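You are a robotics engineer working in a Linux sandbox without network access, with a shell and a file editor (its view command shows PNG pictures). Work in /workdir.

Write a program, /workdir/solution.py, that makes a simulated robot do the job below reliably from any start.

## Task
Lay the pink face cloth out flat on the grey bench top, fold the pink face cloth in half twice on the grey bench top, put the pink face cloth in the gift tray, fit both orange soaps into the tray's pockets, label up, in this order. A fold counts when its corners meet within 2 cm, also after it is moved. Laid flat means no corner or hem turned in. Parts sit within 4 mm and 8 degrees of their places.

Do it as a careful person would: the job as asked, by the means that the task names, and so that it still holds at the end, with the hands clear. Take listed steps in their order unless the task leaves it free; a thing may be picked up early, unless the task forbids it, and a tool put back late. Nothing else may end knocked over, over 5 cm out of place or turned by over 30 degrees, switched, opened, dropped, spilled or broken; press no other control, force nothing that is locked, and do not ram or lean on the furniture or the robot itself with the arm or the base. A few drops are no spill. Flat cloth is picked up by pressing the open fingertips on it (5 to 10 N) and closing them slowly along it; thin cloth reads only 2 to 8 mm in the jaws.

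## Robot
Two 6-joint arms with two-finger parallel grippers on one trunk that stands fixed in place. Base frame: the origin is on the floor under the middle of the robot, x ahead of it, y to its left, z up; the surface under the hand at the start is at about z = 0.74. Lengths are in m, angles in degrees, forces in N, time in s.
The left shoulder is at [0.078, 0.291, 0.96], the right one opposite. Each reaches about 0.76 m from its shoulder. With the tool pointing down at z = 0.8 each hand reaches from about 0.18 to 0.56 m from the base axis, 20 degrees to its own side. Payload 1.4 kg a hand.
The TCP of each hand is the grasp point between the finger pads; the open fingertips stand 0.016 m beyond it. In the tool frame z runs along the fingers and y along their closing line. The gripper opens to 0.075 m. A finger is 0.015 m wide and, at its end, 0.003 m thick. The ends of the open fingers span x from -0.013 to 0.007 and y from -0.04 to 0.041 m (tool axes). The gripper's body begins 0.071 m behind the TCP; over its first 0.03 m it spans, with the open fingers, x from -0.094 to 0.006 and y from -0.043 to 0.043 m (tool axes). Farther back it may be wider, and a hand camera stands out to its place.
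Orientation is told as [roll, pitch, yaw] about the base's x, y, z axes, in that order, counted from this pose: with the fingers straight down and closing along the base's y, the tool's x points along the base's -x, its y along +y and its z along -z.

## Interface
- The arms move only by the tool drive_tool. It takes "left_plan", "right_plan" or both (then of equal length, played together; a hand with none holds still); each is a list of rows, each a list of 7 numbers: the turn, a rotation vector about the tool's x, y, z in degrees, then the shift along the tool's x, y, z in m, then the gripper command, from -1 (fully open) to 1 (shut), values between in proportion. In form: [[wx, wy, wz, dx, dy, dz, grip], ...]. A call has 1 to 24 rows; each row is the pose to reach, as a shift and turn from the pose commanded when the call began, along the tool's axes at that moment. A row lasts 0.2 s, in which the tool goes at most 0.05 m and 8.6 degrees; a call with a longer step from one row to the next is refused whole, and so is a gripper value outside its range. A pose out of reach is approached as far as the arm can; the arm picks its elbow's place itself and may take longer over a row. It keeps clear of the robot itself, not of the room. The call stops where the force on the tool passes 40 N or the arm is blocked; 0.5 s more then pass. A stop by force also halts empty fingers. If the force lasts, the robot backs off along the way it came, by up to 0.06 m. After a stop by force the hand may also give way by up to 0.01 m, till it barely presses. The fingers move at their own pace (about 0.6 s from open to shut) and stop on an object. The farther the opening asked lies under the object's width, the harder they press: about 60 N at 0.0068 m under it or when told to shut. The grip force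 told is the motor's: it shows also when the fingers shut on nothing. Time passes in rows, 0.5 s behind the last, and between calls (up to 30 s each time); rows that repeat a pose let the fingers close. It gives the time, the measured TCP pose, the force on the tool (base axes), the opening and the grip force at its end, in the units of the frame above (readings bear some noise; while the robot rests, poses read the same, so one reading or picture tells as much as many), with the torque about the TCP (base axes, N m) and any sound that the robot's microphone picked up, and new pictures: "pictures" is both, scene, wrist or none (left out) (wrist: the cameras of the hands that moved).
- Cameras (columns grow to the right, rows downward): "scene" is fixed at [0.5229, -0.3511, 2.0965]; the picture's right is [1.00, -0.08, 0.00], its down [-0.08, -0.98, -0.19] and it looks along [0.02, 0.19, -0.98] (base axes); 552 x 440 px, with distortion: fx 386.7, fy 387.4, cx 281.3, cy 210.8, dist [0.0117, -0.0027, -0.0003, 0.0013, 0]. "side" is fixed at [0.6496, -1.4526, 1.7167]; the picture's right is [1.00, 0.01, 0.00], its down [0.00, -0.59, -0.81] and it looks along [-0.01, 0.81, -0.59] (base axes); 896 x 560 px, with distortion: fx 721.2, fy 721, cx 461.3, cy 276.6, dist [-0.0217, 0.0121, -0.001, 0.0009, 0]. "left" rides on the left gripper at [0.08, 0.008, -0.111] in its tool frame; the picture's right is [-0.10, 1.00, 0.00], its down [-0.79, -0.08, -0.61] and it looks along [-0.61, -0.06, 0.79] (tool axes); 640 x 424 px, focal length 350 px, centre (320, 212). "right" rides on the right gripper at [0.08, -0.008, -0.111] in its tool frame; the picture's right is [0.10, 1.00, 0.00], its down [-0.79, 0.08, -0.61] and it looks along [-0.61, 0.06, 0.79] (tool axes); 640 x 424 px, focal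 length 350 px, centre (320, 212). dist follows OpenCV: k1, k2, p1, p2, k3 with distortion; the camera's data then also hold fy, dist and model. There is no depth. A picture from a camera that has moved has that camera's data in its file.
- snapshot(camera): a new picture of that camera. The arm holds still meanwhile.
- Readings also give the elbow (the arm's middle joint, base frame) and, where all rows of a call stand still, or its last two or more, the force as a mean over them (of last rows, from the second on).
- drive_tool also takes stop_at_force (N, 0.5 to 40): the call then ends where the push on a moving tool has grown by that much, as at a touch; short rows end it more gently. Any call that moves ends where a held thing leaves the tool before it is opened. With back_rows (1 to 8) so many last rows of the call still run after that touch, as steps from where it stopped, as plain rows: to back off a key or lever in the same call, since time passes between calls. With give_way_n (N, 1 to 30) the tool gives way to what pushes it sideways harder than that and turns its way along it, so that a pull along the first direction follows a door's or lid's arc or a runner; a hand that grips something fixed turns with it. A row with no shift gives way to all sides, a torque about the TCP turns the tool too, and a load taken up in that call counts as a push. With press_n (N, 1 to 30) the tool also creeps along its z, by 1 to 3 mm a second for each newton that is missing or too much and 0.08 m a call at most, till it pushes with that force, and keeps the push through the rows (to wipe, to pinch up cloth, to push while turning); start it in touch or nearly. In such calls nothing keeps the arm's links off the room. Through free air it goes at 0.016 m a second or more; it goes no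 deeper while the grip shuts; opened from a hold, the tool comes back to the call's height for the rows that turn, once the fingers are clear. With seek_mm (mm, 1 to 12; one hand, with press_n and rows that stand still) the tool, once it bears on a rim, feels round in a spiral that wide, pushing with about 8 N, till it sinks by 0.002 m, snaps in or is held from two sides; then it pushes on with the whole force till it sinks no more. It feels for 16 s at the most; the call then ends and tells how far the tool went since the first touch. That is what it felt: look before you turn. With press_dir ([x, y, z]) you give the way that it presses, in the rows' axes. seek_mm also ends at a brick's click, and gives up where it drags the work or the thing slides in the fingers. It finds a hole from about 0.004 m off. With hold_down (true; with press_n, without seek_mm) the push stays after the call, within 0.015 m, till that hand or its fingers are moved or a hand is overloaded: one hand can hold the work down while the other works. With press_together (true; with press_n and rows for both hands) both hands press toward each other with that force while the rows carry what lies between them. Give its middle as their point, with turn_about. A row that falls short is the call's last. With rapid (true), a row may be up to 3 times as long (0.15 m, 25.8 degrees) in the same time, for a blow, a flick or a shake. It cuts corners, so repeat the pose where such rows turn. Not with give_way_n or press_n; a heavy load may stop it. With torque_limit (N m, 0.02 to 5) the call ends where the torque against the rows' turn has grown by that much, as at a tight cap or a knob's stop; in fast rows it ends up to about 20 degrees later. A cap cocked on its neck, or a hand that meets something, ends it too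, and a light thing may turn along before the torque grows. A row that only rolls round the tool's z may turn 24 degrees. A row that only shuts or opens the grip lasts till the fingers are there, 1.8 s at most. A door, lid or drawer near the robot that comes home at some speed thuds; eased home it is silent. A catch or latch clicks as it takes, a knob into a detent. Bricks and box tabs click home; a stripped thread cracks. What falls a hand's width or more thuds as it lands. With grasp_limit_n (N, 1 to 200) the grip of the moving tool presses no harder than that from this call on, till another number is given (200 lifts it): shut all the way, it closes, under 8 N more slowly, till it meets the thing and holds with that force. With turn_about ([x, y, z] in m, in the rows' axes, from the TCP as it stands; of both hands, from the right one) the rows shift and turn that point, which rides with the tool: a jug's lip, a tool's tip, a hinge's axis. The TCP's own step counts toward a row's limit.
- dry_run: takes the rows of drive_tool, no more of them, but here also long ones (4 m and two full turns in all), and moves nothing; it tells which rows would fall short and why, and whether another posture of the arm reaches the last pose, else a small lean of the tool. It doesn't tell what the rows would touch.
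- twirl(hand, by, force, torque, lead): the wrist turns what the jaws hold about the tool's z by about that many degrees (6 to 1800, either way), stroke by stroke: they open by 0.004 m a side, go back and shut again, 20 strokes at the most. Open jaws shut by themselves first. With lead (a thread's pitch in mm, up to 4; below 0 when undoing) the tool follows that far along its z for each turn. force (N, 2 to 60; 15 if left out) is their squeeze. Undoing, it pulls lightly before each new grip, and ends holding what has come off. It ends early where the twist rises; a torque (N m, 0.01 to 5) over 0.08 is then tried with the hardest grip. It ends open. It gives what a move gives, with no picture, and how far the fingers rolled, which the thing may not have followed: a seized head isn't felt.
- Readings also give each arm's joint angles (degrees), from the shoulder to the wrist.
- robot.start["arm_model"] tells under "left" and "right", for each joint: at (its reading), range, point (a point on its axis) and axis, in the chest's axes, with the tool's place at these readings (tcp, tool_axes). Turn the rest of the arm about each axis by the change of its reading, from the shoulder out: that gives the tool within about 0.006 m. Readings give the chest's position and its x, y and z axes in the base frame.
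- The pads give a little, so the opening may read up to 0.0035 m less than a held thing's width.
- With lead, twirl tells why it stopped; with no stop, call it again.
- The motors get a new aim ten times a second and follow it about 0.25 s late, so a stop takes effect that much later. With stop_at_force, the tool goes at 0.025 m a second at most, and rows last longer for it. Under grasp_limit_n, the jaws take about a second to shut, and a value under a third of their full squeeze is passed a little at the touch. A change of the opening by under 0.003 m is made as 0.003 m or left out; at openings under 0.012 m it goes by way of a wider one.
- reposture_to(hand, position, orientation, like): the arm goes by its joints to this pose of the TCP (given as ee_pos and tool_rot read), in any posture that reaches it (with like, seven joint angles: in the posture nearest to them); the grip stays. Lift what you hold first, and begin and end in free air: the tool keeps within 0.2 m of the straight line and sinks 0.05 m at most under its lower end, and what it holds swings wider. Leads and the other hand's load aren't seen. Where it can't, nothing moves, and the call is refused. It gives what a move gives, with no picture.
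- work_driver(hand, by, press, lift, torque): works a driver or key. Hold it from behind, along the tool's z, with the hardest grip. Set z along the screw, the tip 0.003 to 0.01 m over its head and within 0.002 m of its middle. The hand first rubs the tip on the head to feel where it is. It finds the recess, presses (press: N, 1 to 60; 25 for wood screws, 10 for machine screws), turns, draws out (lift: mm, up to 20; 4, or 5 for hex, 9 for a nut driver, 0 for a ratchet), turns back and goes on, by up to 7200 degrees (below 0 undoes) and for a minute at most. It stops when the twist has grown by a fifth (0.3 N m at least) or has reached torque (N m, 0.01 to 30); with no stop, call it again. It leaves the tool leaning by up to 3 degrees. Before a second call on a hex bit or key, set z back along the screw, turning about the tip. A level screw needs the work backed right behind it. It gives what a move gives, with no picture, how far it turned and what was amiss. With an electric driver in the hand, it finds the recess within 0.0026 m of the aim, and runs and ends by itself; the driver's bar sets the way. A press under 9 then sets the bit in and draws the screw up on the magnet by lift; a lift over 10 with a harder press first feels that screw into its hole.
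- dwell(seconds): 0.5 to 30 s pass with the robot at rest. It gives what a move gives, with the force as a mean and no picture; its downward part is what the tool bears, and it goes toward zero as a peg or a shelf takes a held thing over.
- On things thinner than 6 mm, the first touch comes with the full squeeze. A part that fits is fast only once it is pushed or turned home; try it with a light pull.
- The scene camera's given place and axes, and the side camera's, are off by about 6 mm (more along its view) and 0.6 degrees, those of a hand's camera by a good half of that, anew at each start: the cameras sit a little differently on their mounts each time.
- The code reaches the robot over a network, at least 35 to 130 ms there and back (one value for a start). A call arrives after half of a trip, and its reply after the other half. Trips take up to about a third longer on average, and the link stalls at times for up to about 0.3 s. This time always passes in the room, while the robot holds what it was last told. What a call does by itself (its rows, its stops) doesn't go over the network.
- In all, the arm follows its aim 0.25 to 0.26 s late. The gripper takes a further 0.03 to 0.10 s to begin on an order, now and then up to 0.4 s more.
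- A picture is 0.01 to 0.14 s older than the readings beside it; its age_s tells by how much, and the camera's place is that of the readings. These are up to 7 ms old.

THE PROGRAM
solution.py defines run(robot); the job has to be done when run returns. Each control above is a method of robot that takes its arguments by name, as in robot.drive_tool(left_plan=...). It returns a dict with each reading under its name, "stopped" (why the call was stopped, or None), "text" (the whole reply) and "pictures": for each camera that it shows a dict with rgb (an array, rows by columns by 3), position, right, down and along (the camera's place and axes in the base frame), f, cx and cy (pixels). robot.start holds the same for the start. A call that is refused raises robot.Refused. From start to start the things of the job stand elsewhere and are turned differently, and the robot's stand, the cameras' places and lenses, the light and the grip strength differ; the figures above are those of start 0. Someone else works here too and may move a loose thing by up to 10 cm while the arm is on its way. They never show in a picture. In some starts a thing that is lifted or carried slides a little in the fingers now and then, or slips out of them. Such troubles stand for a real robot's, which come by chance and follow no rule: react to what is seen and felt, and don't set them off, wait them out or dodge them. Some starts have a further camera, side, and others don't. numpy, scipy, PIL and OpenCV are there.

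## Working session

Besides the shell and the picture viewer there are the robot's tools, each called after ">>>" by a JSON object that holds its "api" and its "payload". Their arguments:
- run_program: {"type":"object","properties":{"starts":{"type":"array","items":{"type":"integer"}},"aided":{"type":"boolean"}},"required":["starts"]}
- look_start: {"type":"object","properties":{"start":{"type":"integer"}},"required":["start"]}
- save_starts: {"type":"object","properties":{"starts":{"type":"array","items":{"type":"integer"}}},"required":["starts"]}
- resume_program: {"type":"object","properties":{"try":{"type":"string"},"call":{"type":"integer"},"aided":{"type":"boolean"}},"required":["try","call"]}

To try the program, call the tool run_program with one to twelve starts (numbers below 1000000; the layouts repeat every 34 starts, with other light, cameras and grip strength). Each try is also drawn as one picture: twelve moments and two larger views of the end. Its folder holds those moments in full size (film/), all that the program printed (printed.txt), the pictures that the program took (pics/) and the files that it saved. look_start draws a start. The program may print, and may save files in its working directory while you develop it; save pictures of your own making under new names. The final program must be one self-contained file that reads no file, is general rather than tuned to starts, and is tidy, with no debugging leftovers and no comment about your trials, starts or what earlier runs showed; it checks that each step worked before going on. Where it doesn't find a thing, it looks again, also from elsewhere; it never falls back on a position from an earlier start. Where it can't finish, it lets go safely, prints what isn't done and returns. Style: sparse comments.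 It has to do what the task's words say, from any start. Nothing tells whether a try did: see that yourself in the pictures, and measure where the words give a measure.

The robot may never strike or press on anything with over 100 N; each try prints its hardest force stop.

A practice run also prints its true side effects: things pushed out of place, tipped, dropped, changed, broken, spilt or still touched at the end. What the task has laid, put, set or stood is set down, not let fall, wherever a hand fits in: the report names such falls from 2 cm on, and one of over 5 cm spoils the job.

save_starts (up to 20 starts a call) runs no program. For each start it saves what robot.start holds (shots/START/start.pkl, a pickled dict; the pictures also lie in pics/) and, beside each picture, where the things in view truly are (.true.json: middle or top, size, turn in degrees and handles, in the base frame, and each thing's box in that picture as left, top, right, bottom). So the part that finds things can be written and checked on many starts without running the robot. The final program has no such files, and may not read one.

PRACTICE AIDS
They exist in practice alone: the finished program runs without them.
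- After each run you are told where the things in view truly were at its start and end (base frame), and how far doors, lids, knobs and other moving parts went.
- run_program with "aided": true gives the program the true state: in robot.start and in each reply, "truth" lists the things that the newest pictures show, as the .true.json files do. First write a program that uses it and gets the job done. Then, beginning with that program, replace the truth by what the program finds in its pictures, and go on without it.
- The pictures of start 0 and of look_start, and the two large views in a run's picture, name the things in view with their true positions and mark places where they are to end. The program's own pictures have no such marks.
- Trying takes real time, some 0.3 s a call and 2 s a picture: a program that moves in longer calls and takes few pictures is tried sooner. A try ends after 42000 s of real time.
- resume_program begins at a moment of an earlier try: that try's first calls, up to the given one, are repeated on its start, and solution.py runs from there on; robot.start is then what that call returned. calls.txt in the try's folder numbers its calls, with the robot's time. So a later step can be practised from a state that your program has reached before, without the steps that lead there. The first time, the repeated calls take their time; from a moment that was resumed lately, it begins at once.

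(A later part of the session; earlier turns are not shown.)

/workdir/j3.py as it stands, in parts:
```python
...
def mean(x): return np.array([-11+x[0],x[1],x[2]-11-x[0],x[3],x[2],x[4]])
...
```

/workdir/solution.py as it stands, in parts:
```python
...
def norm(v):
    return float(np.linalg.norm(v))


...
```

>>> {"api": "run_program", "payload": {"starts": [412,413,414,415,416,417,418,419,420,421,422,423]}}

```text
start 412: the program ran to its end; ended at 318 s after 227 calls; force stops 0; side effects: none; picture: runs/098_start412/film.png
truly, at the start (base frame, m): pink face cloth middle [0.625, 0.208, 0.755], its own corners [[0.624, 0.241, 0.742], [0.502, 0.246, 0.746], [0.527, 0.112, 0.743], [0.686, 0.118, 0.743]], 48% lying open; grey bench top top [0.545, -0.18, 0.74], turned -90.0 degrees; gift tray top [0.438, -0.208, 0.745], turned -79.0 degrees; wooden gift tray middle [0.444, -0.238, 0.756], turned -79.0 degrees; lemongrass guest soap middle [0.237, -0.267, 0.754], turned -87.0 degrees; lemongrass guest soap middle [0.24, -0.345, 0.754], turned -87.0 degrees; white soap tray middle [0.239, -0.306, 0.744], turned -87.0 degrees
truly, at the end (base frame, m): pink face cloth middle [0.438, -0.208, 0.76], its own corners [[0.523, -0.232, 0.766], [0.516, -0.255, 0.76], [0.519, -0.251, 0.751], [0.511, -0.246, 0.748]], 26% lying open; grey bench top top [0.545, -0.18, 0.74], turned -90.0 degrees; gift tray top [0.437, -0.208, 0.745], turned -79.0 degrees; wooden gift tray middle [0.443, -0.238, 0.756], turned -79.0 degrees; lemongrass guest soap middle [0.419, -0.345, 0.771], turned -169.0 degrees; lemongrass guest soap middle [0.508, -0.328, 0.771], turned -169.0 degrees; white soap tray middle [0.239, -0.306, 0.744], turned -87.0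 degrees

start 413: the program ran to its end; ended at 420 s after 284 calls; force stops 0; side effects: none; picture: runs/098_start413/film.png
truly, at the start (base frame, m): pink face cloth middle [0.594, 0.407, 0.757], its own corners [[0.586, 0.433, 0.743], [0.467, 0.4, 0.745], [0.505, 0.36, 0.759], [0.668, 0.336, 0.743]], 39% lying open; grey bench top top [0.595, -0.03, 0.74], turned -90.0 degrees; gift tray top [0.557, -0.186, 0.745], turned -109.0 degrees; wooden gift tray middle [0.547, -0.215, 0.756], turned -109.0 degrees; lemongrass guest soap middle [0.295, -0.103, 0.754], turned -91.0 degrees; lemongrass guest soap middle [0.294, -0.181, 0.754], turned -91.0 degrees; white soap tray middle [0.295, -0.142, 0.744], turned -91.0 degrees
truly, at the end (base frame, m): pink face cloth middle [0.562, -0.192, 0.76], its own corners [[0.604, -0.259, 0.767], [0.599, -0.274, 0.766], [0.587, -0.279, 0.751], [0.592, -0.27, 0.748]], 26% lying open; grey bench top top [0.595, -0.03, 0.74], turned -90.0 degrees; gift tray top [0.557, -0.186, 0.745], turned -109.0 degrees; wooden gift tray middle [0.547, -0.216, 0.756], turned -109.0 degrees; lemongrass guest soap middle [0.558, -0.326, 0.771], turned 162.0 degrees; lemongrass guest soap middle [0.471, -0.296, 0.771], turned 161.0 degrees; white soap tray middle [0.295, -0.142, 0.744], turned -91.0 degrees

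start 414: the program ran to its end; ended at 359 s after 248 calls; force stops 0; side effects: none; picture: runs/098_start414/film.png
truly, at the start (base frame, m): pink face cloth middle [0.563, 0.284, 0.758], its own corners [[0.553, 0.309, 0.742], [0.437, 0.252, 0.745], [0.486, 0.219, 0.762], [0.647, 0.232, 0.743]], 38% lying open; grey bench top top [0.545, -0.18, 0.74], turned -90.0 degrees; gift tray top [0.489, -0.25, 0.745], turned -167.0 degrees; wooden gift tray middle [0.459, -0.257, 0.756], turned -167.0 degrees; lemongrass guest soap middle [0.235, -0.226, 0.754], turned -102.0 degrees; lemongrass guest soap middle [0.219, -0.302, 0.754], turned -102.0 degrees; white soap tray middle [0.227, -0.264, 0.744], turned -102.0 degrees
truly, at the end (base frame, m): pink face cloth middle [0.494, -0.245, 0.761], its own corners [[0.573, -0.279, 0.766], [0.568, -0.295, 0.757], [0.572, -0.29, 0.752], [0.568, -0.286, 0.748]], 25% lying open; grey bench top top [0.545, -0.18, 0.74], turned -90.0 degrees; gift tray top [0.489, -0.25, 0.745], turned -167.0 degrees; wooden gift tray middle [0.459, -0.257, 0.756], turned -167.0 degrees; lemongrass guest soap middle [0.351, -0.236, 0.771], turned -77.0 degrees; lemongrass guest soap middle [0.372, -0.325, 0.771], turned -76.0 degrees; white soap tray middle [0.227, -0.264, 0.744], turned -102.0 degrees

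start 415: the program ran to its end; ended at 322 s after 225 calls; force stops 0; side effects: none; picture: runs/098_start415/film.png
truly, at the start (base frame, m): pink face cloth middle [0.592, 0.236, 0.757], its own corners [[0.582, 0.262, 0.743], [0.467, 0.206, 0.746], [0.527, 0.141, 0.753], [0.682, 0.185, 0.743]], 40% lying open; grey bench top top [0.545, -0.13, 0.74], turned -90.0 degrees; gift tray top [0.512, -0.282, 0.745], turned -116.0 degrees; wooden gift tray middle [0.499, -0.31, 0.756], turned -116.0 degrees; lemongrass guest soap middle [0.248, -0.222, 0.754], turned -95.0 degrees; lemongrass guest soap middle [0.241, -0.3, 0.754], turned -95.0 degrees; white soap tray middle [0.244, -0.261, 0.744], turned -95.0 degrees
truly, at the end (base frame, m): pink face cloth middle [0.522, -0.285, 0.76], its own corners [[0.548, -0.365, 0.768], [0.534, -0.374, 0.76], [0.54, -0.377, 0.748], [0.546, -0.366, 0.748]], 26% lying open; grey bench top top [0.545, -0.13, 0.74], turned -90.0 degrees; gift tray top [0.511, -0.282, 0.745], turned -116.0 degrees; wooden gift tray middle [0.498, -0.31, 0.756], turned -116.0 degrees; lemongrass guest soap middle [0.496, -0.419, 0.771], turned 155.0 degrees; lemongrass guest soap middle [0.414, -0.38, 0.771], turned 154.0 degrees; white soap tray middle [0.244, -0.261, 0.744], turned -95.0 degrees

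start 416: the program ran to its end; ended at 399 s after 288 calls; force stops 2, the hardest at 42 N; side effects: none; picture: runs/098_start416/film.png
truly, at the start (base frame, m): pink face cloth middle [0.598, 0.228, 0.756], its own corners [[0.598, 0.267, 0.743], [0.469, 0.212, 0.75], [0.531, 0.127, 0.745], [0.693, 0.175, 0.744]], 43% lying open; grey bench top top [0.545, -0.18, 0.74], turned -90.0 degrees; gift tray top [0.481, -0.342, 0.745], turned 159.0 degrees; wooden gift tray middle [0.452, -0.33, 0.756], turned 159.0 degrees; lemongrass guest soap middle [0.235, -0.284, 0.754], turned -98.0 degrees; lemongrass guest soap middle [0.224, -0.362, 0.754], turned -98.0 degrees; white soap tray middle [0.23, -0.323, 0.744], turned -98.0 degrees
truly, at the end (base frame, m): pink face cloth middle [0.498, -0.351, 0.761], its own corners [[0.538, -0.428, 0.767], [0.518, -0.435, 0.758], [0.515, -0.43, 0.749], [0.521, -0.424, 0.748]], 26% lying open; grey bench top top [0.545, -0.18, 0.74], turned -90.0 degrees; gift tray top [0.482, -0.343, 0.745], turned 159.0 degrees; wooden gift tray middle [0.453, -0.332, 0.756], turned 159.0 degrees; lemongrass guest soap middle [0.344, -0.34, 0.771], turned -111.0 degrees; lemongrass guest soap middle [0.376, -0.254, 0.771], turned -111.0 degrees; white soap tray middle [0.23, -0.323, 0.744], turned -98.0 degrees

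start 417: the program ran to its end; ended at 623 s after 441 calls; force stops 0; side effects: none; picture: runs/098_start417/film.png
truly, at the start (base frame, m): pink face cloth middle [0.583, 0.406, 0.758], its own corners [[0.58, 0.433, 0.743], [0.454, 0.407, 0.745], [0.494, 0.385, 0.762], [0.651, 0.328, 0.743]], 37% lying open; grey bench top top [0.595, -0.03, 0.74], turned -90.0 degrees; gift tray top [0.553, -0.059, 0.745], turned -146.0 degrees; wooden gift tray middle [0.527, -0.076, 0.756], turned -146.0 degrees; lemongrass guest soap middle [0.293, -0.106, 0.754], turned -103.0 degrees; lemongrass guest soap middle [0.276, -0.182, 0.754], turned -103.0 degrees; white soap tray middle [0.285, -0.144, 0.744], turned -103.0 degrees
truly, at the end (base frame, m): pink face cloth middle [0.541, -0.074, 0.759], its own corners [[0.547, -0.16, 0.767], [0.538, -0.143, 0.748], [0.546, -0.153, 0.748], [0.532, -0.166, 0.753]], 27% lying open; grey bench top top [0.595, -0.03, 0.74], turned -90.0 degrees; gift tray top [0.548, -0.063, 0.745], turned -147.0 degrees; wooden gift tray middle [0.522, -0.08, 0.756], turned -147.0 degrees; lemongrass guest soap middle [0.414, -0.096, 0.771], turned -57.0 degrees; lemongrass guest soap middle [0.464, -0.173, 0.771], turned -57.0 degrees; white soap tray middle [0.285, -0.144, 0.744], turned -103.0 degrees

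start 418: the program ran to its end; ended at 361 s after 258 calls; force stops 0; side effects: none; picture: runs/098_start418/film.png
truly, at the start (base frame, m): pink face cloth middle [0.613, 0.448, 0.758], its own corners [[0.604, 0.472, 0.743], [0.485, 0.457, 0.745], [0.521, 0.416, 0.761], [0.678, 0.367, 0.743]], 39% lying open; grey bench top top [0.595, -0.03, 0.74], turned -90.0 degrees; gift tray top [0.557, -0.184, 0.745], turned -140.0 degrees; wooden gift tray middle [0.534, -0.204, 0.756], turned -140.0 degrees; lemongrass guest soap middle [0.284, -0.129, 0.754], turned -98.0 degrees; lemongrass guest soap middle [0.274, -0.206, 0.754], turned -98.0 degrees; white soap tray middle [0.279, -0.167, 0.744], turned -98.0 degrees
truly, at the end (base frame, m): pink face cloth middle [0.565, -0.19, 0.759], its own corners [[0.571, -0.278, 0.769], [0.554, -0.282, 0.757], [0.556, -0.282, 0.749], [0.559, -0.273, 0.748]], 26% lying open; grey bench top top [0.595, -0.03, 0.74], turned -90.0 degrees; gift tray top [0.557, -0.184, 0.745], turned -140.0 degrees; wooden gift tray middle [0.533, -0.203, 0.756], turned -140.0 degrees; lemongrass guest soap middle [0.428, -0.232, 0.771], turned -50.0 degrees; lemongrass guest soap middle [0.486, -0.303, 0.771], turned 129.0 degrees; white soap tray middle [0.278, -0.167, 0.744], turned -98.0 degrees

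start 419: the program ran to its end; ended at 534 s after 348 calls; force stops 1, the hardest at 40 N; side effects: none; picture: runs/098_start419/film.png
truly, at the start (base frame, m): pink face cloth middle [0.587, 0.236, 0.757], its own corners [[0.582, 0.262, 0.743], [0.458, 0.246, 0.749], [0.508, 0.158, 0.747], [0.655, 0.157, 0.743]], 40% lying open; grey bench top top [0.595, -0.18, 0.74], turned -90.0 degrees; gift tray top [0.488, -0.293, 0.745], turned -78.0 degrees; wooden gift tray middle [0.495, -0.323, 0.756], turned -78.0 degrees; lemongrass guest soap middle [0.3, -0.281, 0.754], turned -99.0 degrees; lemongrass guest soap middle [0.289, -0.358, 0.754], turned -99.0 degrees; white soap tray middle [0.295, -0.319, 0.744], turned -99.0 degrees
truly, at the end (base frame, m): pink face cloth middle [0.454, -0.29, 0.759], its own corners [[0.414, -0.368, 0.766], [0.398, -0.365, 0.754], [0.396, -0.36, 0.748], [0.408, -0.361, 0.748]], 26% lying open; grey bench top top [0.595, -0.18, 0.74], turned -90.0 degrees; gift tray top [0.463, -0.292, 0.745], turned -81.0 degrees; wooden gift tray middle [0.468, -0.323, 0.756], turned -81.0 degrees; lemongrass guest soap middle [0.529, -0.414, 0.771], turned 9.0 degrees; lemongrass guest soap middle [0.438, -0.429, 0.771], turned -172.0 degrees; white soap tray middle [0.294, -0.32, 0.744], turned -99.0 degrees

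start 420: the program ran to its end; ended at 477 s after 328 calls; force stops 0; side effects: none; picture: runs/098_start420/film.png
truly, at the start (base frame, m): pink face cloth middle [0.587, 0.335, 0.757], its own corners [[0.568, 0.352, 0.743], [0.461, 0.325, 0.745], [0.501, 0.308, 0.765], [0.659, 0.257, 0.744]], 37% lying open; grey bench top top [0.545, -0.08, 0.74], turned -90.0 degrees; gift tray top [0.424, -0.212, 0.745], turned -77.0 degrees; wooden gift tray middle [0.431, -0.242, 0.756], turned -77.0 degrees; lemongrass guest soap middle [0.242, -0.154, 0.754], turned -98.0 degrees; lemongrass guest soap middle [0.231, -0.231, 0.754], turned -98.0 degrees; white soap tray middle [0.236, -0.192, 0.744], turned -98.0 degrees
truly, at the end (base frame, m): pink face cloth middle [0.429, -0.206, 0.759], its own corners [[0.509, -0.241, 0.768], [0.507, -0.258, 0.757], [0.504, -0.258, 0.748], [0.5, -0.247, 0.748]], 27% lying open; grey bench top top [0.545, -0.08, 0.74], turned -90.0 degrees; gift tray top [0.424, -0.212, 0.745], turned -77.0 degrees; wooden gift tray middle [0.431, -0.242, 0.756], turned -77.0 degrees; lemongrass guest soap middle [0.498, -0.329, 0.771], turned -167.0 degrees; lemongrass guest soap middle [0.408, -0.351, 0.771], turned -167.0 degrees; white soap tray middle [0.236, -0.192, 0.744], turned -98.0 degrees

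start 421: the program ran to its end; ended at 544 s after 382 calls; force stops 0; side effects: none; picture: runs/098_start421/film.png
truly, at the start (base frame, m): pink face cloth middle [0.623, 0.338, 0.757], its own corners [[0.614, 0.366, 0.743], [0.495, 0.32, 0.747], [0.549, 0.249, 0.746], [0.71, 0.28, 0.743]], 41% lying open; grey bench top top [0.645, -0.13, 0.74], turned -90.0 degrees; gift tray top [0.522, -0.146, 0.745], turned -79.0 degrees; wooden gift tray middle [0.527, -0.177, 0.756], turned -79.0 degrees; lemongrass guest soap middle [0.336, -0.182, 0.754], turned -106.0 degrees; lemongrass guest soap middle [0.314, -0.257, 0.754], turned -106.0 degrees; white soap tray middle [0.325, -0.219, 0.744], turned -106.0 degrees
truly, at the end (base frame, m): pink face cloth middle [0.532, -0.146, 0.76], its own corners [[0.61, -0.186, 0.774], [0.598, -0.174, 0.748], [0.608, -0.193, 0.754], [0.603, -0.201, 0.764]], 25% lying open; grey bench top top [0.645, -0.13, 0.74], turned -90.0 degrees; gift tray top [0.521, -0.146, 0.745], turned -80.0 degrees; wooden gift tray middle [0.527, -0.177, 0.756], turned -80.0 degrees; lemongrass guest soap middle [0.5, -0.283, 0.771], turned -170.0 degrees; lemongrass guest soap middle [0.591, -0.267, 0.771], turned -170.0 degrees; white soap tray middle [0.325, -0.219, 0.744], turned -106.0 degrees

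start 422: the program ran to its end; ended at 344 s after 232 calls; force stops 0; side effects: none; picture: runs/098_start422/film.png
truly, at the start (base frame, m): pink face cloth middle [0.64, 0.214, 0.755], its own corners [[0.641, 0.245, 0.742], [0.519, 0.257, 0.746], [0.534, 0.127, 0.743], [0.698, 0.119, 0.743]], 48% lying open; grey bench top top [0.645, -0.23, 0.74], turned -90.0 degrees; gift tray top [0.6, -0.412, 0.745], turned 135.0 degrees; wooden gift tray middle [0.578, -0.39, 0.756], turned 135.0 degrees; lemongrass guest soap middle [0.33, -0.295, 0.754], turned -91.0 degrees; lemongrass guest soap middle [0.328, -0.373, 0.754], turned -91.0 degrees; white soap tray middle [0.329, -0.334, 0.744], turned -91.0 degrees
truly, at the end (base frame, m): pink face cloth middle [0.604, -0.419, 0.76], its own corners [[0.605, -0.506, 0.767], [0.589, -0.508, 0.758], [0.591, -0.507, 0.748], [0.6, -0.502, 0.748]], 27% lying open; grey bench top top [0.645, -0.23, 0.74], turned -90.0 degrees; gift tray top [0.599, -0.412, 0.745], turned 135.0 degrees; wooden gift tray middle [0.578, -0.39, 0.756], turned 135.0 degrees; lemongrass guest soap middle [0.474, -0.353, 0.771], turned -135.0 degrees; lemongrass guest soap middle [0.54, -0.287, 0.771], turned -135.0 degrees; white soap tray middle [0.329, -0.335, 0.744], turned -91.0 degrees

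start 423: the program ran to its end; ended at 718 s after 461 calls; force stops 0; side effects: none; picture: runs/098_start423/film.png
truly, at the start (base frame, m): pink face cloth middle [0.577, 0.357, 0.756], its own corners [[0.576, 0.386, 0.742], [0.455, 0.392, 0.747], [0.476, 0.28, 0.743], [0.635, 0.267, 0.743]], 45% lying open; grey bench top top [0.545, -0.08, 0.74], turned -90.0 degrees; gift tray top [0.455, -0.114, 0.745], turned -107.0 degrees; wooden gift tray middle [0.446, -0.144, 0.756], turned -107.0 degrees; lemongrass guest soap middle [0.247, -0.171, 0.754], turned -91.0 degrees; lemongrass guest soap middle [0.246, -0.249, 0.754], turned -91.0 degrees; white soap tray middle [0.247, -0.21, 0.744], turned -91.0 degrees
truly, at the end (base frame, m): pink face cloth middle [0.463, -0.115, 0.759], its own corners [[0.493, -0.196, 0.757], [0.51, -0.182, 0.773], [0.51, -0.192, 0.748], [0.504, -0.199, 0.75]], 26% lying open; grey bench top top [0.545, -0.08, 0.74], turned -90.0 degrees; gift tray top [0.454, -0.115, 0.745], turned -107.0 degrees; wooden gift tray middle [0.445, -0.144, 0.756], turned -107.0 degrees; lemongrass guest soap middle [0.46, -0.254, 0.771], turned 163.0 degrees; lemongrass guest soap middle [0.372, -0.227, 0.771], turned 162.0 degrees; white soap tray middle [0.247, -0.21, 0.744], turned -91.0 degrees
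```

```bash
cd /workdir; cmp solution.py v/final_098.py && echo same; grep -c '^098' finals.txt; grep -q '^098' finals.txt || cat >> finals.txt <<'E'
098_412 [[0.438,-0.208],-79,[[0.523,-0.232,0.766],[0.516,-0.255,0.76],[0.519,-0.251,0.751],[0.511,-0.246,0.748]]]
098_413 [[0.562,-0.192],-109,[[0.604,-0.259,0.767],[0.599,-0.274,0.766],[0.587,-0.279,0.751],[0.592,-0.27,0.748]]]
098_414 [[0.494,-0.245],-167,[[0.573,-0.279,0.766],[0.568,-0.295,0.757],[0.572,-0.29,0.752],[0.568,-0.286,0.748]]]
098_415 [[0.522,-0.285],-116,[[0.548,-0.365,0.768],[0.534,-0.374,0.76],[0.54,-0.377,0.748],[0.546,-0.366,0.748]]]
098_416 [[0.498,-0.351],159,[[0.538,-0.428,0.767],[0.518,-0.435,0.758],[0.515,-0.43,0.749],[0.521,-0.424,0.748]]]
098_417 [[0.541,-0.074],-147,[[0.547,-0.16,0.767],[0.538,-0.143,0.748],[0.546,-0.153,0.748],[0.532,-0.166,0.753]]]
098_418 [[0.565,-0.19],-140,[[0.571,-0.278,0.769],[0.554,-0.282,0.757],[0.556,-0.282,0.749],[0.559,-0.273,0.748]]]
098_419 [[0.454,-0.29],-81,[[0.414,-0.368,0.766],[0.398,-0.365,0.754],[0.396,-0.36,0.748],[0.408,-0.361,0.748]]]
098_420 [[0.429,-0.206],-77,[[0.509,-0.241,0.768],[0.507,-0.258,0.757],[0.504,-0.258,0.748],[0.5,-0.247,0.748]]]
098_421 [[0.532,-0.146],-80,[[0.61,-0.186,0.774],[0.598,-0.174,0.748],[0.608,-0.193,0.754],[0.603,-0.201,0.764]]]
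098_422 [[0.604,-0.419],135,[[0.605,-0.506,0.767],[0.589,-0.508,0.758],[0.591,-0.507,0.748],[0.6,-0.502,0.748]]]
098_423 [[0.463,-0.115],-107,[[0.493,-0.196,0.757],[0.51,-0.182,0.773],[0.51,-0.192,0.748],[0.504,-0.199,0.75]]]
E
cat > fin2.py <<'E'
import sys,json,itertools,math,numpy as np
from scipy.stats import norm as N
np.set_printoptions(suppress=True,precision=1,linewidth=150)
def ends(tags,show=True):
    out=[]
    for l in open('finals.txt'):
        if not l.startswith(tuple(tags)): continue
        k,rest=l.split(' ',1); mid,yaw,c=json.loads(rest)
        c=np.array(c)*1000; d=np.array(mid)*1000-c[:,:2].mean(0)
        a=math.degrees(math.atan2(d[1],d[0]))-45; a=yaw+round((a-yaw)/90)*90
        u=np.array([math.cos(math.radians(a)),math.sin(math.radians(a))]); v=np.array([-u[1],u[0]])
        top=int(c[:,2].argmax())
        o=min([[(top+s*3)%4,(top+s*2)%4,(top+s)%4,top] for s in (1,-1)],key=lambda o:c[o[0],2]-c[o[2],2])
        P=(c[o,:2]-c[o[0],:2])@np.array([u,v]).T
        g,pair=max((np.linalg.norm(P[i]-P[j]),'ABCD'[i]+'ABCD'[j]) for i,j in itertools.combinations(range(4),2))
        if show: print(k,'max',round(g,1),pair,'from mean',round(np.linalg.norm(P-P.mean(0),axis=1).max(),1),P[1:].ravel())
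        out.append(P[1:].ravel())
    return np.array(out)
if __name__=='__main__':
    X=ends(sys.argv[1:]); print(X.mean(0),X.std(0))
E
python3 fin2.py 098; cat runs/098_*/printed.txt
```

```text
same
0
098_412 max 24.0 CD from mean 15.1 [ -6.4  -6.9  -9.8  -3.2  11.5 -14.5]
098_413 max 26.2 BD from mean 14.3 [-10.1   1.8  -1.5  -7.9  14.3  -7.8]
098_414 max 16.8 CD from mean 8.9 [-4.8 -3.  -8.8  2.   5.7 -6.4]
098_415 max 16.6 CD from mean 8.7 [-12.5   0.6 -12.5   7.3   1.8  -1.4]
098_416 max 23.1 BD from mean 15.1 [ -7.8   3.5 -11.3  -1.1   2.4 -17.3]
098_417 max 23.8 AC from mean 13.7 [  1.3 -12.7 -17.6 -16.   -1.7 -19.2]
098_418 max 17.5 CD from mean 11.0 [ -8.1  -5.   -9.6  -3.7   6.  -11.5]
098_419 max 19.7 BD from mean 11.0 [-11.7   2.9 -10.5  -2.4   4.8  -7.9]
098_420 max 17.7 BD from mean 10.8 [-11.6  -1.4 -12.3  -4.3   3.8 -10.1]
098_421 max 27.5 AC from mean 16.0 [-20.4  -6.5 -27.5  -0.2 -13.9  -9.7]
098_422 max 16.1 CD from mean 8.8 [ -9.9   2.8 -12.    3.5   0.7  -6.4]
098_423 max 22.0 CD from mean 11.9 [-8.4  3.7 -8.8 15.1  9.6  2.9]
[ -9.2  -1.7 -11.8  -0.9   3.7  -9.1] [4.9 5.  5.9 7.4 6.9 6. ]
```

```bash
cd /workdir; python3 fin2.py 090; grep -v '#DEV' runs/096_start272/solution.py | diff - solution.py | grep -v '^<.*dev_' | head -150 | cut -c1-170; grep -n "^VAR\|VAR = \|VAR.update\|'bias'" runs/096_start272/solution.py runs/094*/solution.py | cut -c1-220 | head -8; tail -n 4 runs/093_start2*/log.txt | cut -c1-200 | head -20
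```

```text
090_240 max 13.9 AC from mean 8.0 [ -9.6  -2.9 -13.7   2.4  -1.8  -1.4]
090_241 max 21.4 AC from mean 12.5 [-17.7   1.8 -21.3   2.5 -10.    5.5]
090_242 max 17.0 CD from mean 9.9 [ -7.6  -7.7 -15.1  -4.2   1.8  -6.5]
090_243 max 26.9 BD from mean 16.4 [ -9.4  -6.4  -0.2 -11.7  14.1 -19.5]
090_244 max 24.2 AC from mean 15.1 [-21.7   8.1 -22.7   8.3 -10.3   8.5]
090_245 max 15.8 CD from mean 8.0 [-3.7 -8.5 -9.9 -4.8  5.7 -7.2]
090_246 max 14.2 CD from mean 8.0 [-7.5  5.7 -9.6  2.7  3.9 -1.7]
090_247 max 20.2 BD from mean 11.4 [  3.7  18.    2.5   9.1 -10.    3.1]
090_248 max 18.1 CD from mean 9.1 [ -9.5  -5.1 -11.6   3.2   3.4  -6.8]
090_249 max 15.3 AC from mean 7.9 [-11.9   6.6 -14.    6.1  -2.9   0.6]
090_250 max 16.1 BD from mean 8.1 [-12.8  -2.2  -9.6  -6.    3.2  -3.8]
090_251 max 31.1 AC from mean 16.7 [-18.2 -14.8 -30.    7.9 -18.5   4.6]
[-10.5  -0.6 -12.9   1.3  -1.8  -2. ] [6.5 8.6 8.7 6.3 8.6 7.2]
314,319d313
<     def rim(self):
<         """The points round the largest pink area."""
<         mask = cv2.morphologyEx(self.pink(), cv2.MORPH_CLOSE, np.ones((5, 5), np.uint8))
<         contours = cv2.findContours(mask, cv2.RETR_EXTERNAL, cv2.CHAIN_APPROX_NONE)[0]
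<         return self.place(max(contours, key=cv2.contourArea)[:, 0]) if contours else None
< 
346,355d339
< def bends(ring, near, far):
<     """By how many degrees a closed line turns left at each point, between its stretches before and after."""
<     ahead, behind = np.roll(ring, -far, 0) - np.roll(ring, -near, 0), np.roll(ring, near, 0) - np.roll(ring, far, 0)
<     return wrap(np.degrees(np.arctan2(*ahead.T[::-1]) - np.arctan2(*behind.T[::-1])))
< 
< 
< def peaks(levels, reach, least):
<     return (levels >= np.max([np.roll(levels, k) for k in range(-reach, reach + 1)], 0)) & (levels > least)
< 
< 
383,387c367,375
<         bend = bends(self.points, 3, 14)
<         bend, corners = sum(np.roll(bend, k) for k in range(-3, 4)) / 7, []
<         for i in np.flatnonzero(peaks(bend, 12, 38)):
<             arc = self.stretch(i - 14, i + 14)
<             inward = unit(unit(arc[-1] - arc[-12]) + unit(arc[0] - arc[11]))
---
>         pts = self.points
>         ahead = np.roll(pts, -14, 0) - np.roll(pts, -3, 0)
>         behind = np.roll(pts, 3, 0) - np.roll(pts, 14, 0)
>         bend = wrap(np.degrees(np.arctan2(ahead[:, 1], ahead[:, 0]) - np.arctan2(behind[:, 1], behind[:, 0])))
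>         bend = sum(np.roll(bend, k) for k in range(-3, 4)) / 7
>         peak = np.max([np.roll(bend, k) for k in range(-12, 13)], 0)
>         corners = []
>         for i in np.flatnonzero((bend >= peak) & (bend > 38)):
>             inward = unit(unit(ahead[i]) - unit(behind[i]))
479,480c467,470
<         rim = Patch(view, xy - 0.17, xy + 0.17, 0.0008, BENCH + z).rim()
<         if rim is None:
---
>         patch = Patch(view, xy - 0.17, xy + 0.17, 0.0008, BENCH + z)
>         mask = cv2.morphologyEx(patch.pink(), cv2.MORPH_CLOSE, np.ones((5, 5), np.uint8))
>         contours = cv2.findContours(mask, cv2.RETR_EXTERNAL, cv2.CHAIN_APPROX_NONE)[0]
>         if not contours:
482c472
<         x, y = np.array([ahead, out]) @ (rim - xy).T
---
>         x, y = np.array([ahead, out]) @ (patch.place(max(contours, key=cv2.contourArea)[:, 0]) - xy).T
493,509d482
< def corner_gap(view, xy, way, z):
<     """How far a packet's inner layers stand out from its top corner near xy, 0 if none show; its spine lies that `way`.
< 
<     Seen aslant, the top corner at height z is the last sharp bend of the silhouette's stepped end.
<     """
<     rim, axes = Patch(view, xy - 0.07, xy + 0.07, 0.0005, BENCH + z).rim(), np.array([way, left_of(way)])
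<     if rim is None:
<         return 0.0
<     rim = (rim - view.at[:2]) @ axes.T
<     outer, bend = rim[np.argmin(rim @ [1, 0.6])], bends(rim, 0, 8)
<     bend *= np.sign(bend.sum())
<     tops = rim[peaks(bend, 5, 35) & (np.linalg.norm(rim - outer, axis=1) < 0.04) & (rim[:, 1] < outer[1] + 0.004)]
<     top = max(tops, key=lambda p: p[0], default=outer)
<     near = (rim - top)[rim[:, 1] < top[1] + 0.035]
<     out = near[near[:, 0] <= 0.6 * near[:, 0].min()]
<     gap = [out[:, 0].min(), out[np.argmin(out.sum(1)), 1]] + 0.008 * top / (view.at[2] - BENCH - z)
<     return math.hypot(gap[0], max(gap[1], 0)) if gap[0] < -0.005 else 0.0
761a735
> 
1013d986
< 
1087c1060
<         self.tray, self.last, self.gap = None, None, 0.0
---
>         self.tray = self.last = None
1209c1182,1183
<                 if tries == 2 or all(abs(offs[h] @ s.inward) < 0.005 and norm(offs[h]) < 0.01 for h, s in spots.items()):
---
>                 if tries == 2 or all(abs(off @ spots[h].inward) < 0.005 and norm(off) < 0.01
>                                      for h, off in offs.items()):
1410a1385
>         """Lift the cloth by one point till it hangs free, and draw it down over the work area."""
1416,1417c1391,1393
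<                 holds += [(cost + 600 * depth + 25 * self.staleness(corner.xy), hand, Spot(at, corner.xy, R), inside > 0)
<                           for cost, R in grasps(hand, at + self.shift[hand], across(corner.inward), 60)[:1]]
---
>                 for cost, R in grasps(hand, at + self.shift[hand], across(corner.inward), 60)[:1]:
>                     cost += 600 * depth + 25 * self.staleness(corner.xy)
>                     holds.append((cost, hand, Spot(at, corner.xy, R), inside > 0))
1421,1433d1396
<         self.hoist(outline, hand, spot, 0.044, level=BED_LEVEL * on_bed)
< 
<     def unpack(self, outline):
<         """Take the packet out of the tray by the corner of its top layer, so that it falls open."""
<         hand, (quad, u, v) = 'right', self.frame_of(outline, self.spine)
<         at = quad[1] + 0.04 * u + 0.025 * v
<         inside = self.in_tray(at) - BED[:2]
<         at = at + self.tray[1][:2, :2] @ (np.clip(inside, 0.033 - HALF_BED, HALF_BED - 0.033) - inside)
<         for _, R in grasps(hand, at + self.shift[hand], across(u + v), 60)[:1]:
<             self.hoist(outline, hand, Spot(at, quad[1], R), 0.032, push=4.0, level=BED_LEVEL + self.floor[hand] + 0.007)
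< 
<     def hoist(self, outline, hand, spot, width, **options):
<         """Lift the cloth by one point till it hangs free, and draw it down over the work area."""
1440c1403
<         if (self.pinch(outline.points, {hand: spot}, width, 3, **options)
---
>         if (self.pinch(outline.points, {hand: spot}, 0.044, 3, level=BED_LEVEL * on_bed)
1445c1408
<     def moves(self, outline, stuck, idle):
---
>     def moves(self, outline, stuck):
1452c1415
<         if idle in (2, 4) or self.last in (self.shake_out, self.unpack):
---
>         if self.last == self.shake_out:
1471c1434
<                 moves = list(itertools.islice(self.moves(outline, stuck, idle), stuck // 2 + 1))
---
>                 moves = list(itertools.islice(self.moves(outline, stuck), stuck // 2 + 1))
1505c1468
<             turns = self.steady(hand, (at - 0.019 * u, yaw, s * 5), (corner - s * 0.022 * v + 0.13 * u, yaw, 0), least=14)
---
>             turns = self.steady(hand, (at - 0.019 * u, yaw, s * 5), (at + 0.094 * u, yaw, 0), least=14)
1635c1598
<         end = spot.at + ((end + edge - 2 * spot.at) @ v + 0.0079) * crease + (0.55 * drift - 0.0025) * u
---
>         end = spot.at + ((end + edge - 2 * spot.at) @ v + 0.0079) * crease + 0.55 * drift * u
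1735,1736d1697
<             corner = end.at + self.shift[hand] - 0.04 * end.inward - 0.02 * left_of(end.inward)
<             self.gap = corner_gap(rig.hand_view(hand), corner, end.inward, self.lift[hand] + self.floor[hand] + 0.0245)
1763,1765c1724,1726
<         outline, limits = self.look(), [0.021, 0.022, 0.022]
<         for rounds in range(10):
<             outline, self.gap = self.spread(outline, rounds and outline.area < 0.33 * CLOTH ** 2), 0.0
---
>         outline = self.look()
>         for rounds in range(8):
>             outline = self.spread(outline, rounds and outline.area < 0.56 * CLOTH ** 2)
1768,1773c1729
<                 if self.gap < limits.pop(0):
<                     return
<                 if not limits:
<                     return print('The corners of the folded cloth may lie over 2 cm apart.')
<                 print('The corners may not meet: folding again.')
<                 outline = self.attempt(self.unpack, outline)
---
>                 return
1775a1732
> 
2054,2168d2010
< import time, traceback
< np.set_printoptions(precision=3, suppress=True, linewidth=220)
< LOG = open('log.txt', 'w'); T0 = time.time(); TRUTH = {}; NOW = [0]; VAR = {}
runs/096_start272/solution.py:1237:            if layers == 4: bias = VAR.get('bias', bias)  #DEV
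runs/096_start272/solution.py:2143:LOG = open('log.txt', 'w'); T0 = time.time(); TRUTH = {}; NOW = [0]; VAR = {}
runs/094_start260/solution.py:1229:            if layers == 4: bias = VAR.get('bias', bias)  #DEV
runs/094_start260/solution.py:2112:LOG = open('log.txt', 'w'); T0 = time.time(); TRUTH = {}; NOW = [0]; VAR = {}
runs/094_start261/solution.py:1229:            if layers == 4: bias = VAR.get('bias', bias)  #DEV
runs/094_start261/solution.py:2112:LOG = open('log.txt', 'w'); T0 = time.time(); TRUTH = {}; NOW = [0]; VAR = {}
runs/094_start262/solution.py:1229:            if layers == 4: bias = VAR.get('bias', bias)  #DEV
runs/094_start262/solution.py:2112:LOG = open('log.txt', 'w'); T0 = time.time(); TRUTH = {}; NOW = [0]; VAR = {}
==> runs/093_start241/log.txt <==
  carry   t=272 l p=[0.415 0.255 0.797] e=[-4.3 -1.6 -5.2] rot=[  0.   1. -12.] F=[ 0. -2. -4.] w=0.0597 ff=0.1
LOOK t=275/432 area=0.52 angles=[100, 103, 103, 95] open=0.52 top=0.757 oc=[[0.46, 0.26, 0.743], [0.42, 0.001, 0.743], [0.414, -0.011, 0.754], [0.47, 0.248, 0.75]]
ST fold2 B-A[-13, 3] C-D[-10, -12] z [3, 14, 10, 3] A [87, -411] D [349, -397] top 17 t=275
END 275.3  tray [0.475, -0.211] -136.0

==> runs/093_start243/log.txt <==
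LOOK t=378/565 area=0.24 angles=[106, 108, 90, 92] open=0.23 top=0.788 oc=[[0.604, -0.281, 0.764], [0.595, -0.293, 0.754], [0.593, -0.293, 0.748], [0.589, -0.278, 0.748]]
JOG done0.116 ABCD [[-77, -60], [-89, -69], [-89, -71], [-75, -75]] z [8, 8, 14, 24] max 16.3 mid [-17, -19] top 48 open 0.23 tray [0.557, -0.186] -109.0
EDGES far [42.  35.9] near [-86.6 -89.2]
END 378.2  tray [0.547, -0.216] -109.0

==> runs/093_start244/log.txt <==
LOOK t=408/690 area=0.25 angles=[97, 119, 87, 100] open=0.24 top=0.786 oc=[[0.597, -0.296, 0.765], [0.597, -0.311, 0.753], [0.593, -0.311, 0.748], [0.581, -0.297, 0.748]]
JOG done0.116 ABCD [[-66, -79], [-83, -88], [-84, -92], [-69, -95]] z [8, 8, 13, 25] max 21.3 mid [-18, -27] top 46 open 0.24 tray [0.489, -0.25] -167.0
EDGES far [47.4 29.9] near [-93.5 -94.6]
END 407.5  tray [0.459, -0.257] -167.0

==> runs/093_start247/log.txt <==
      ~~~~~^^^
```

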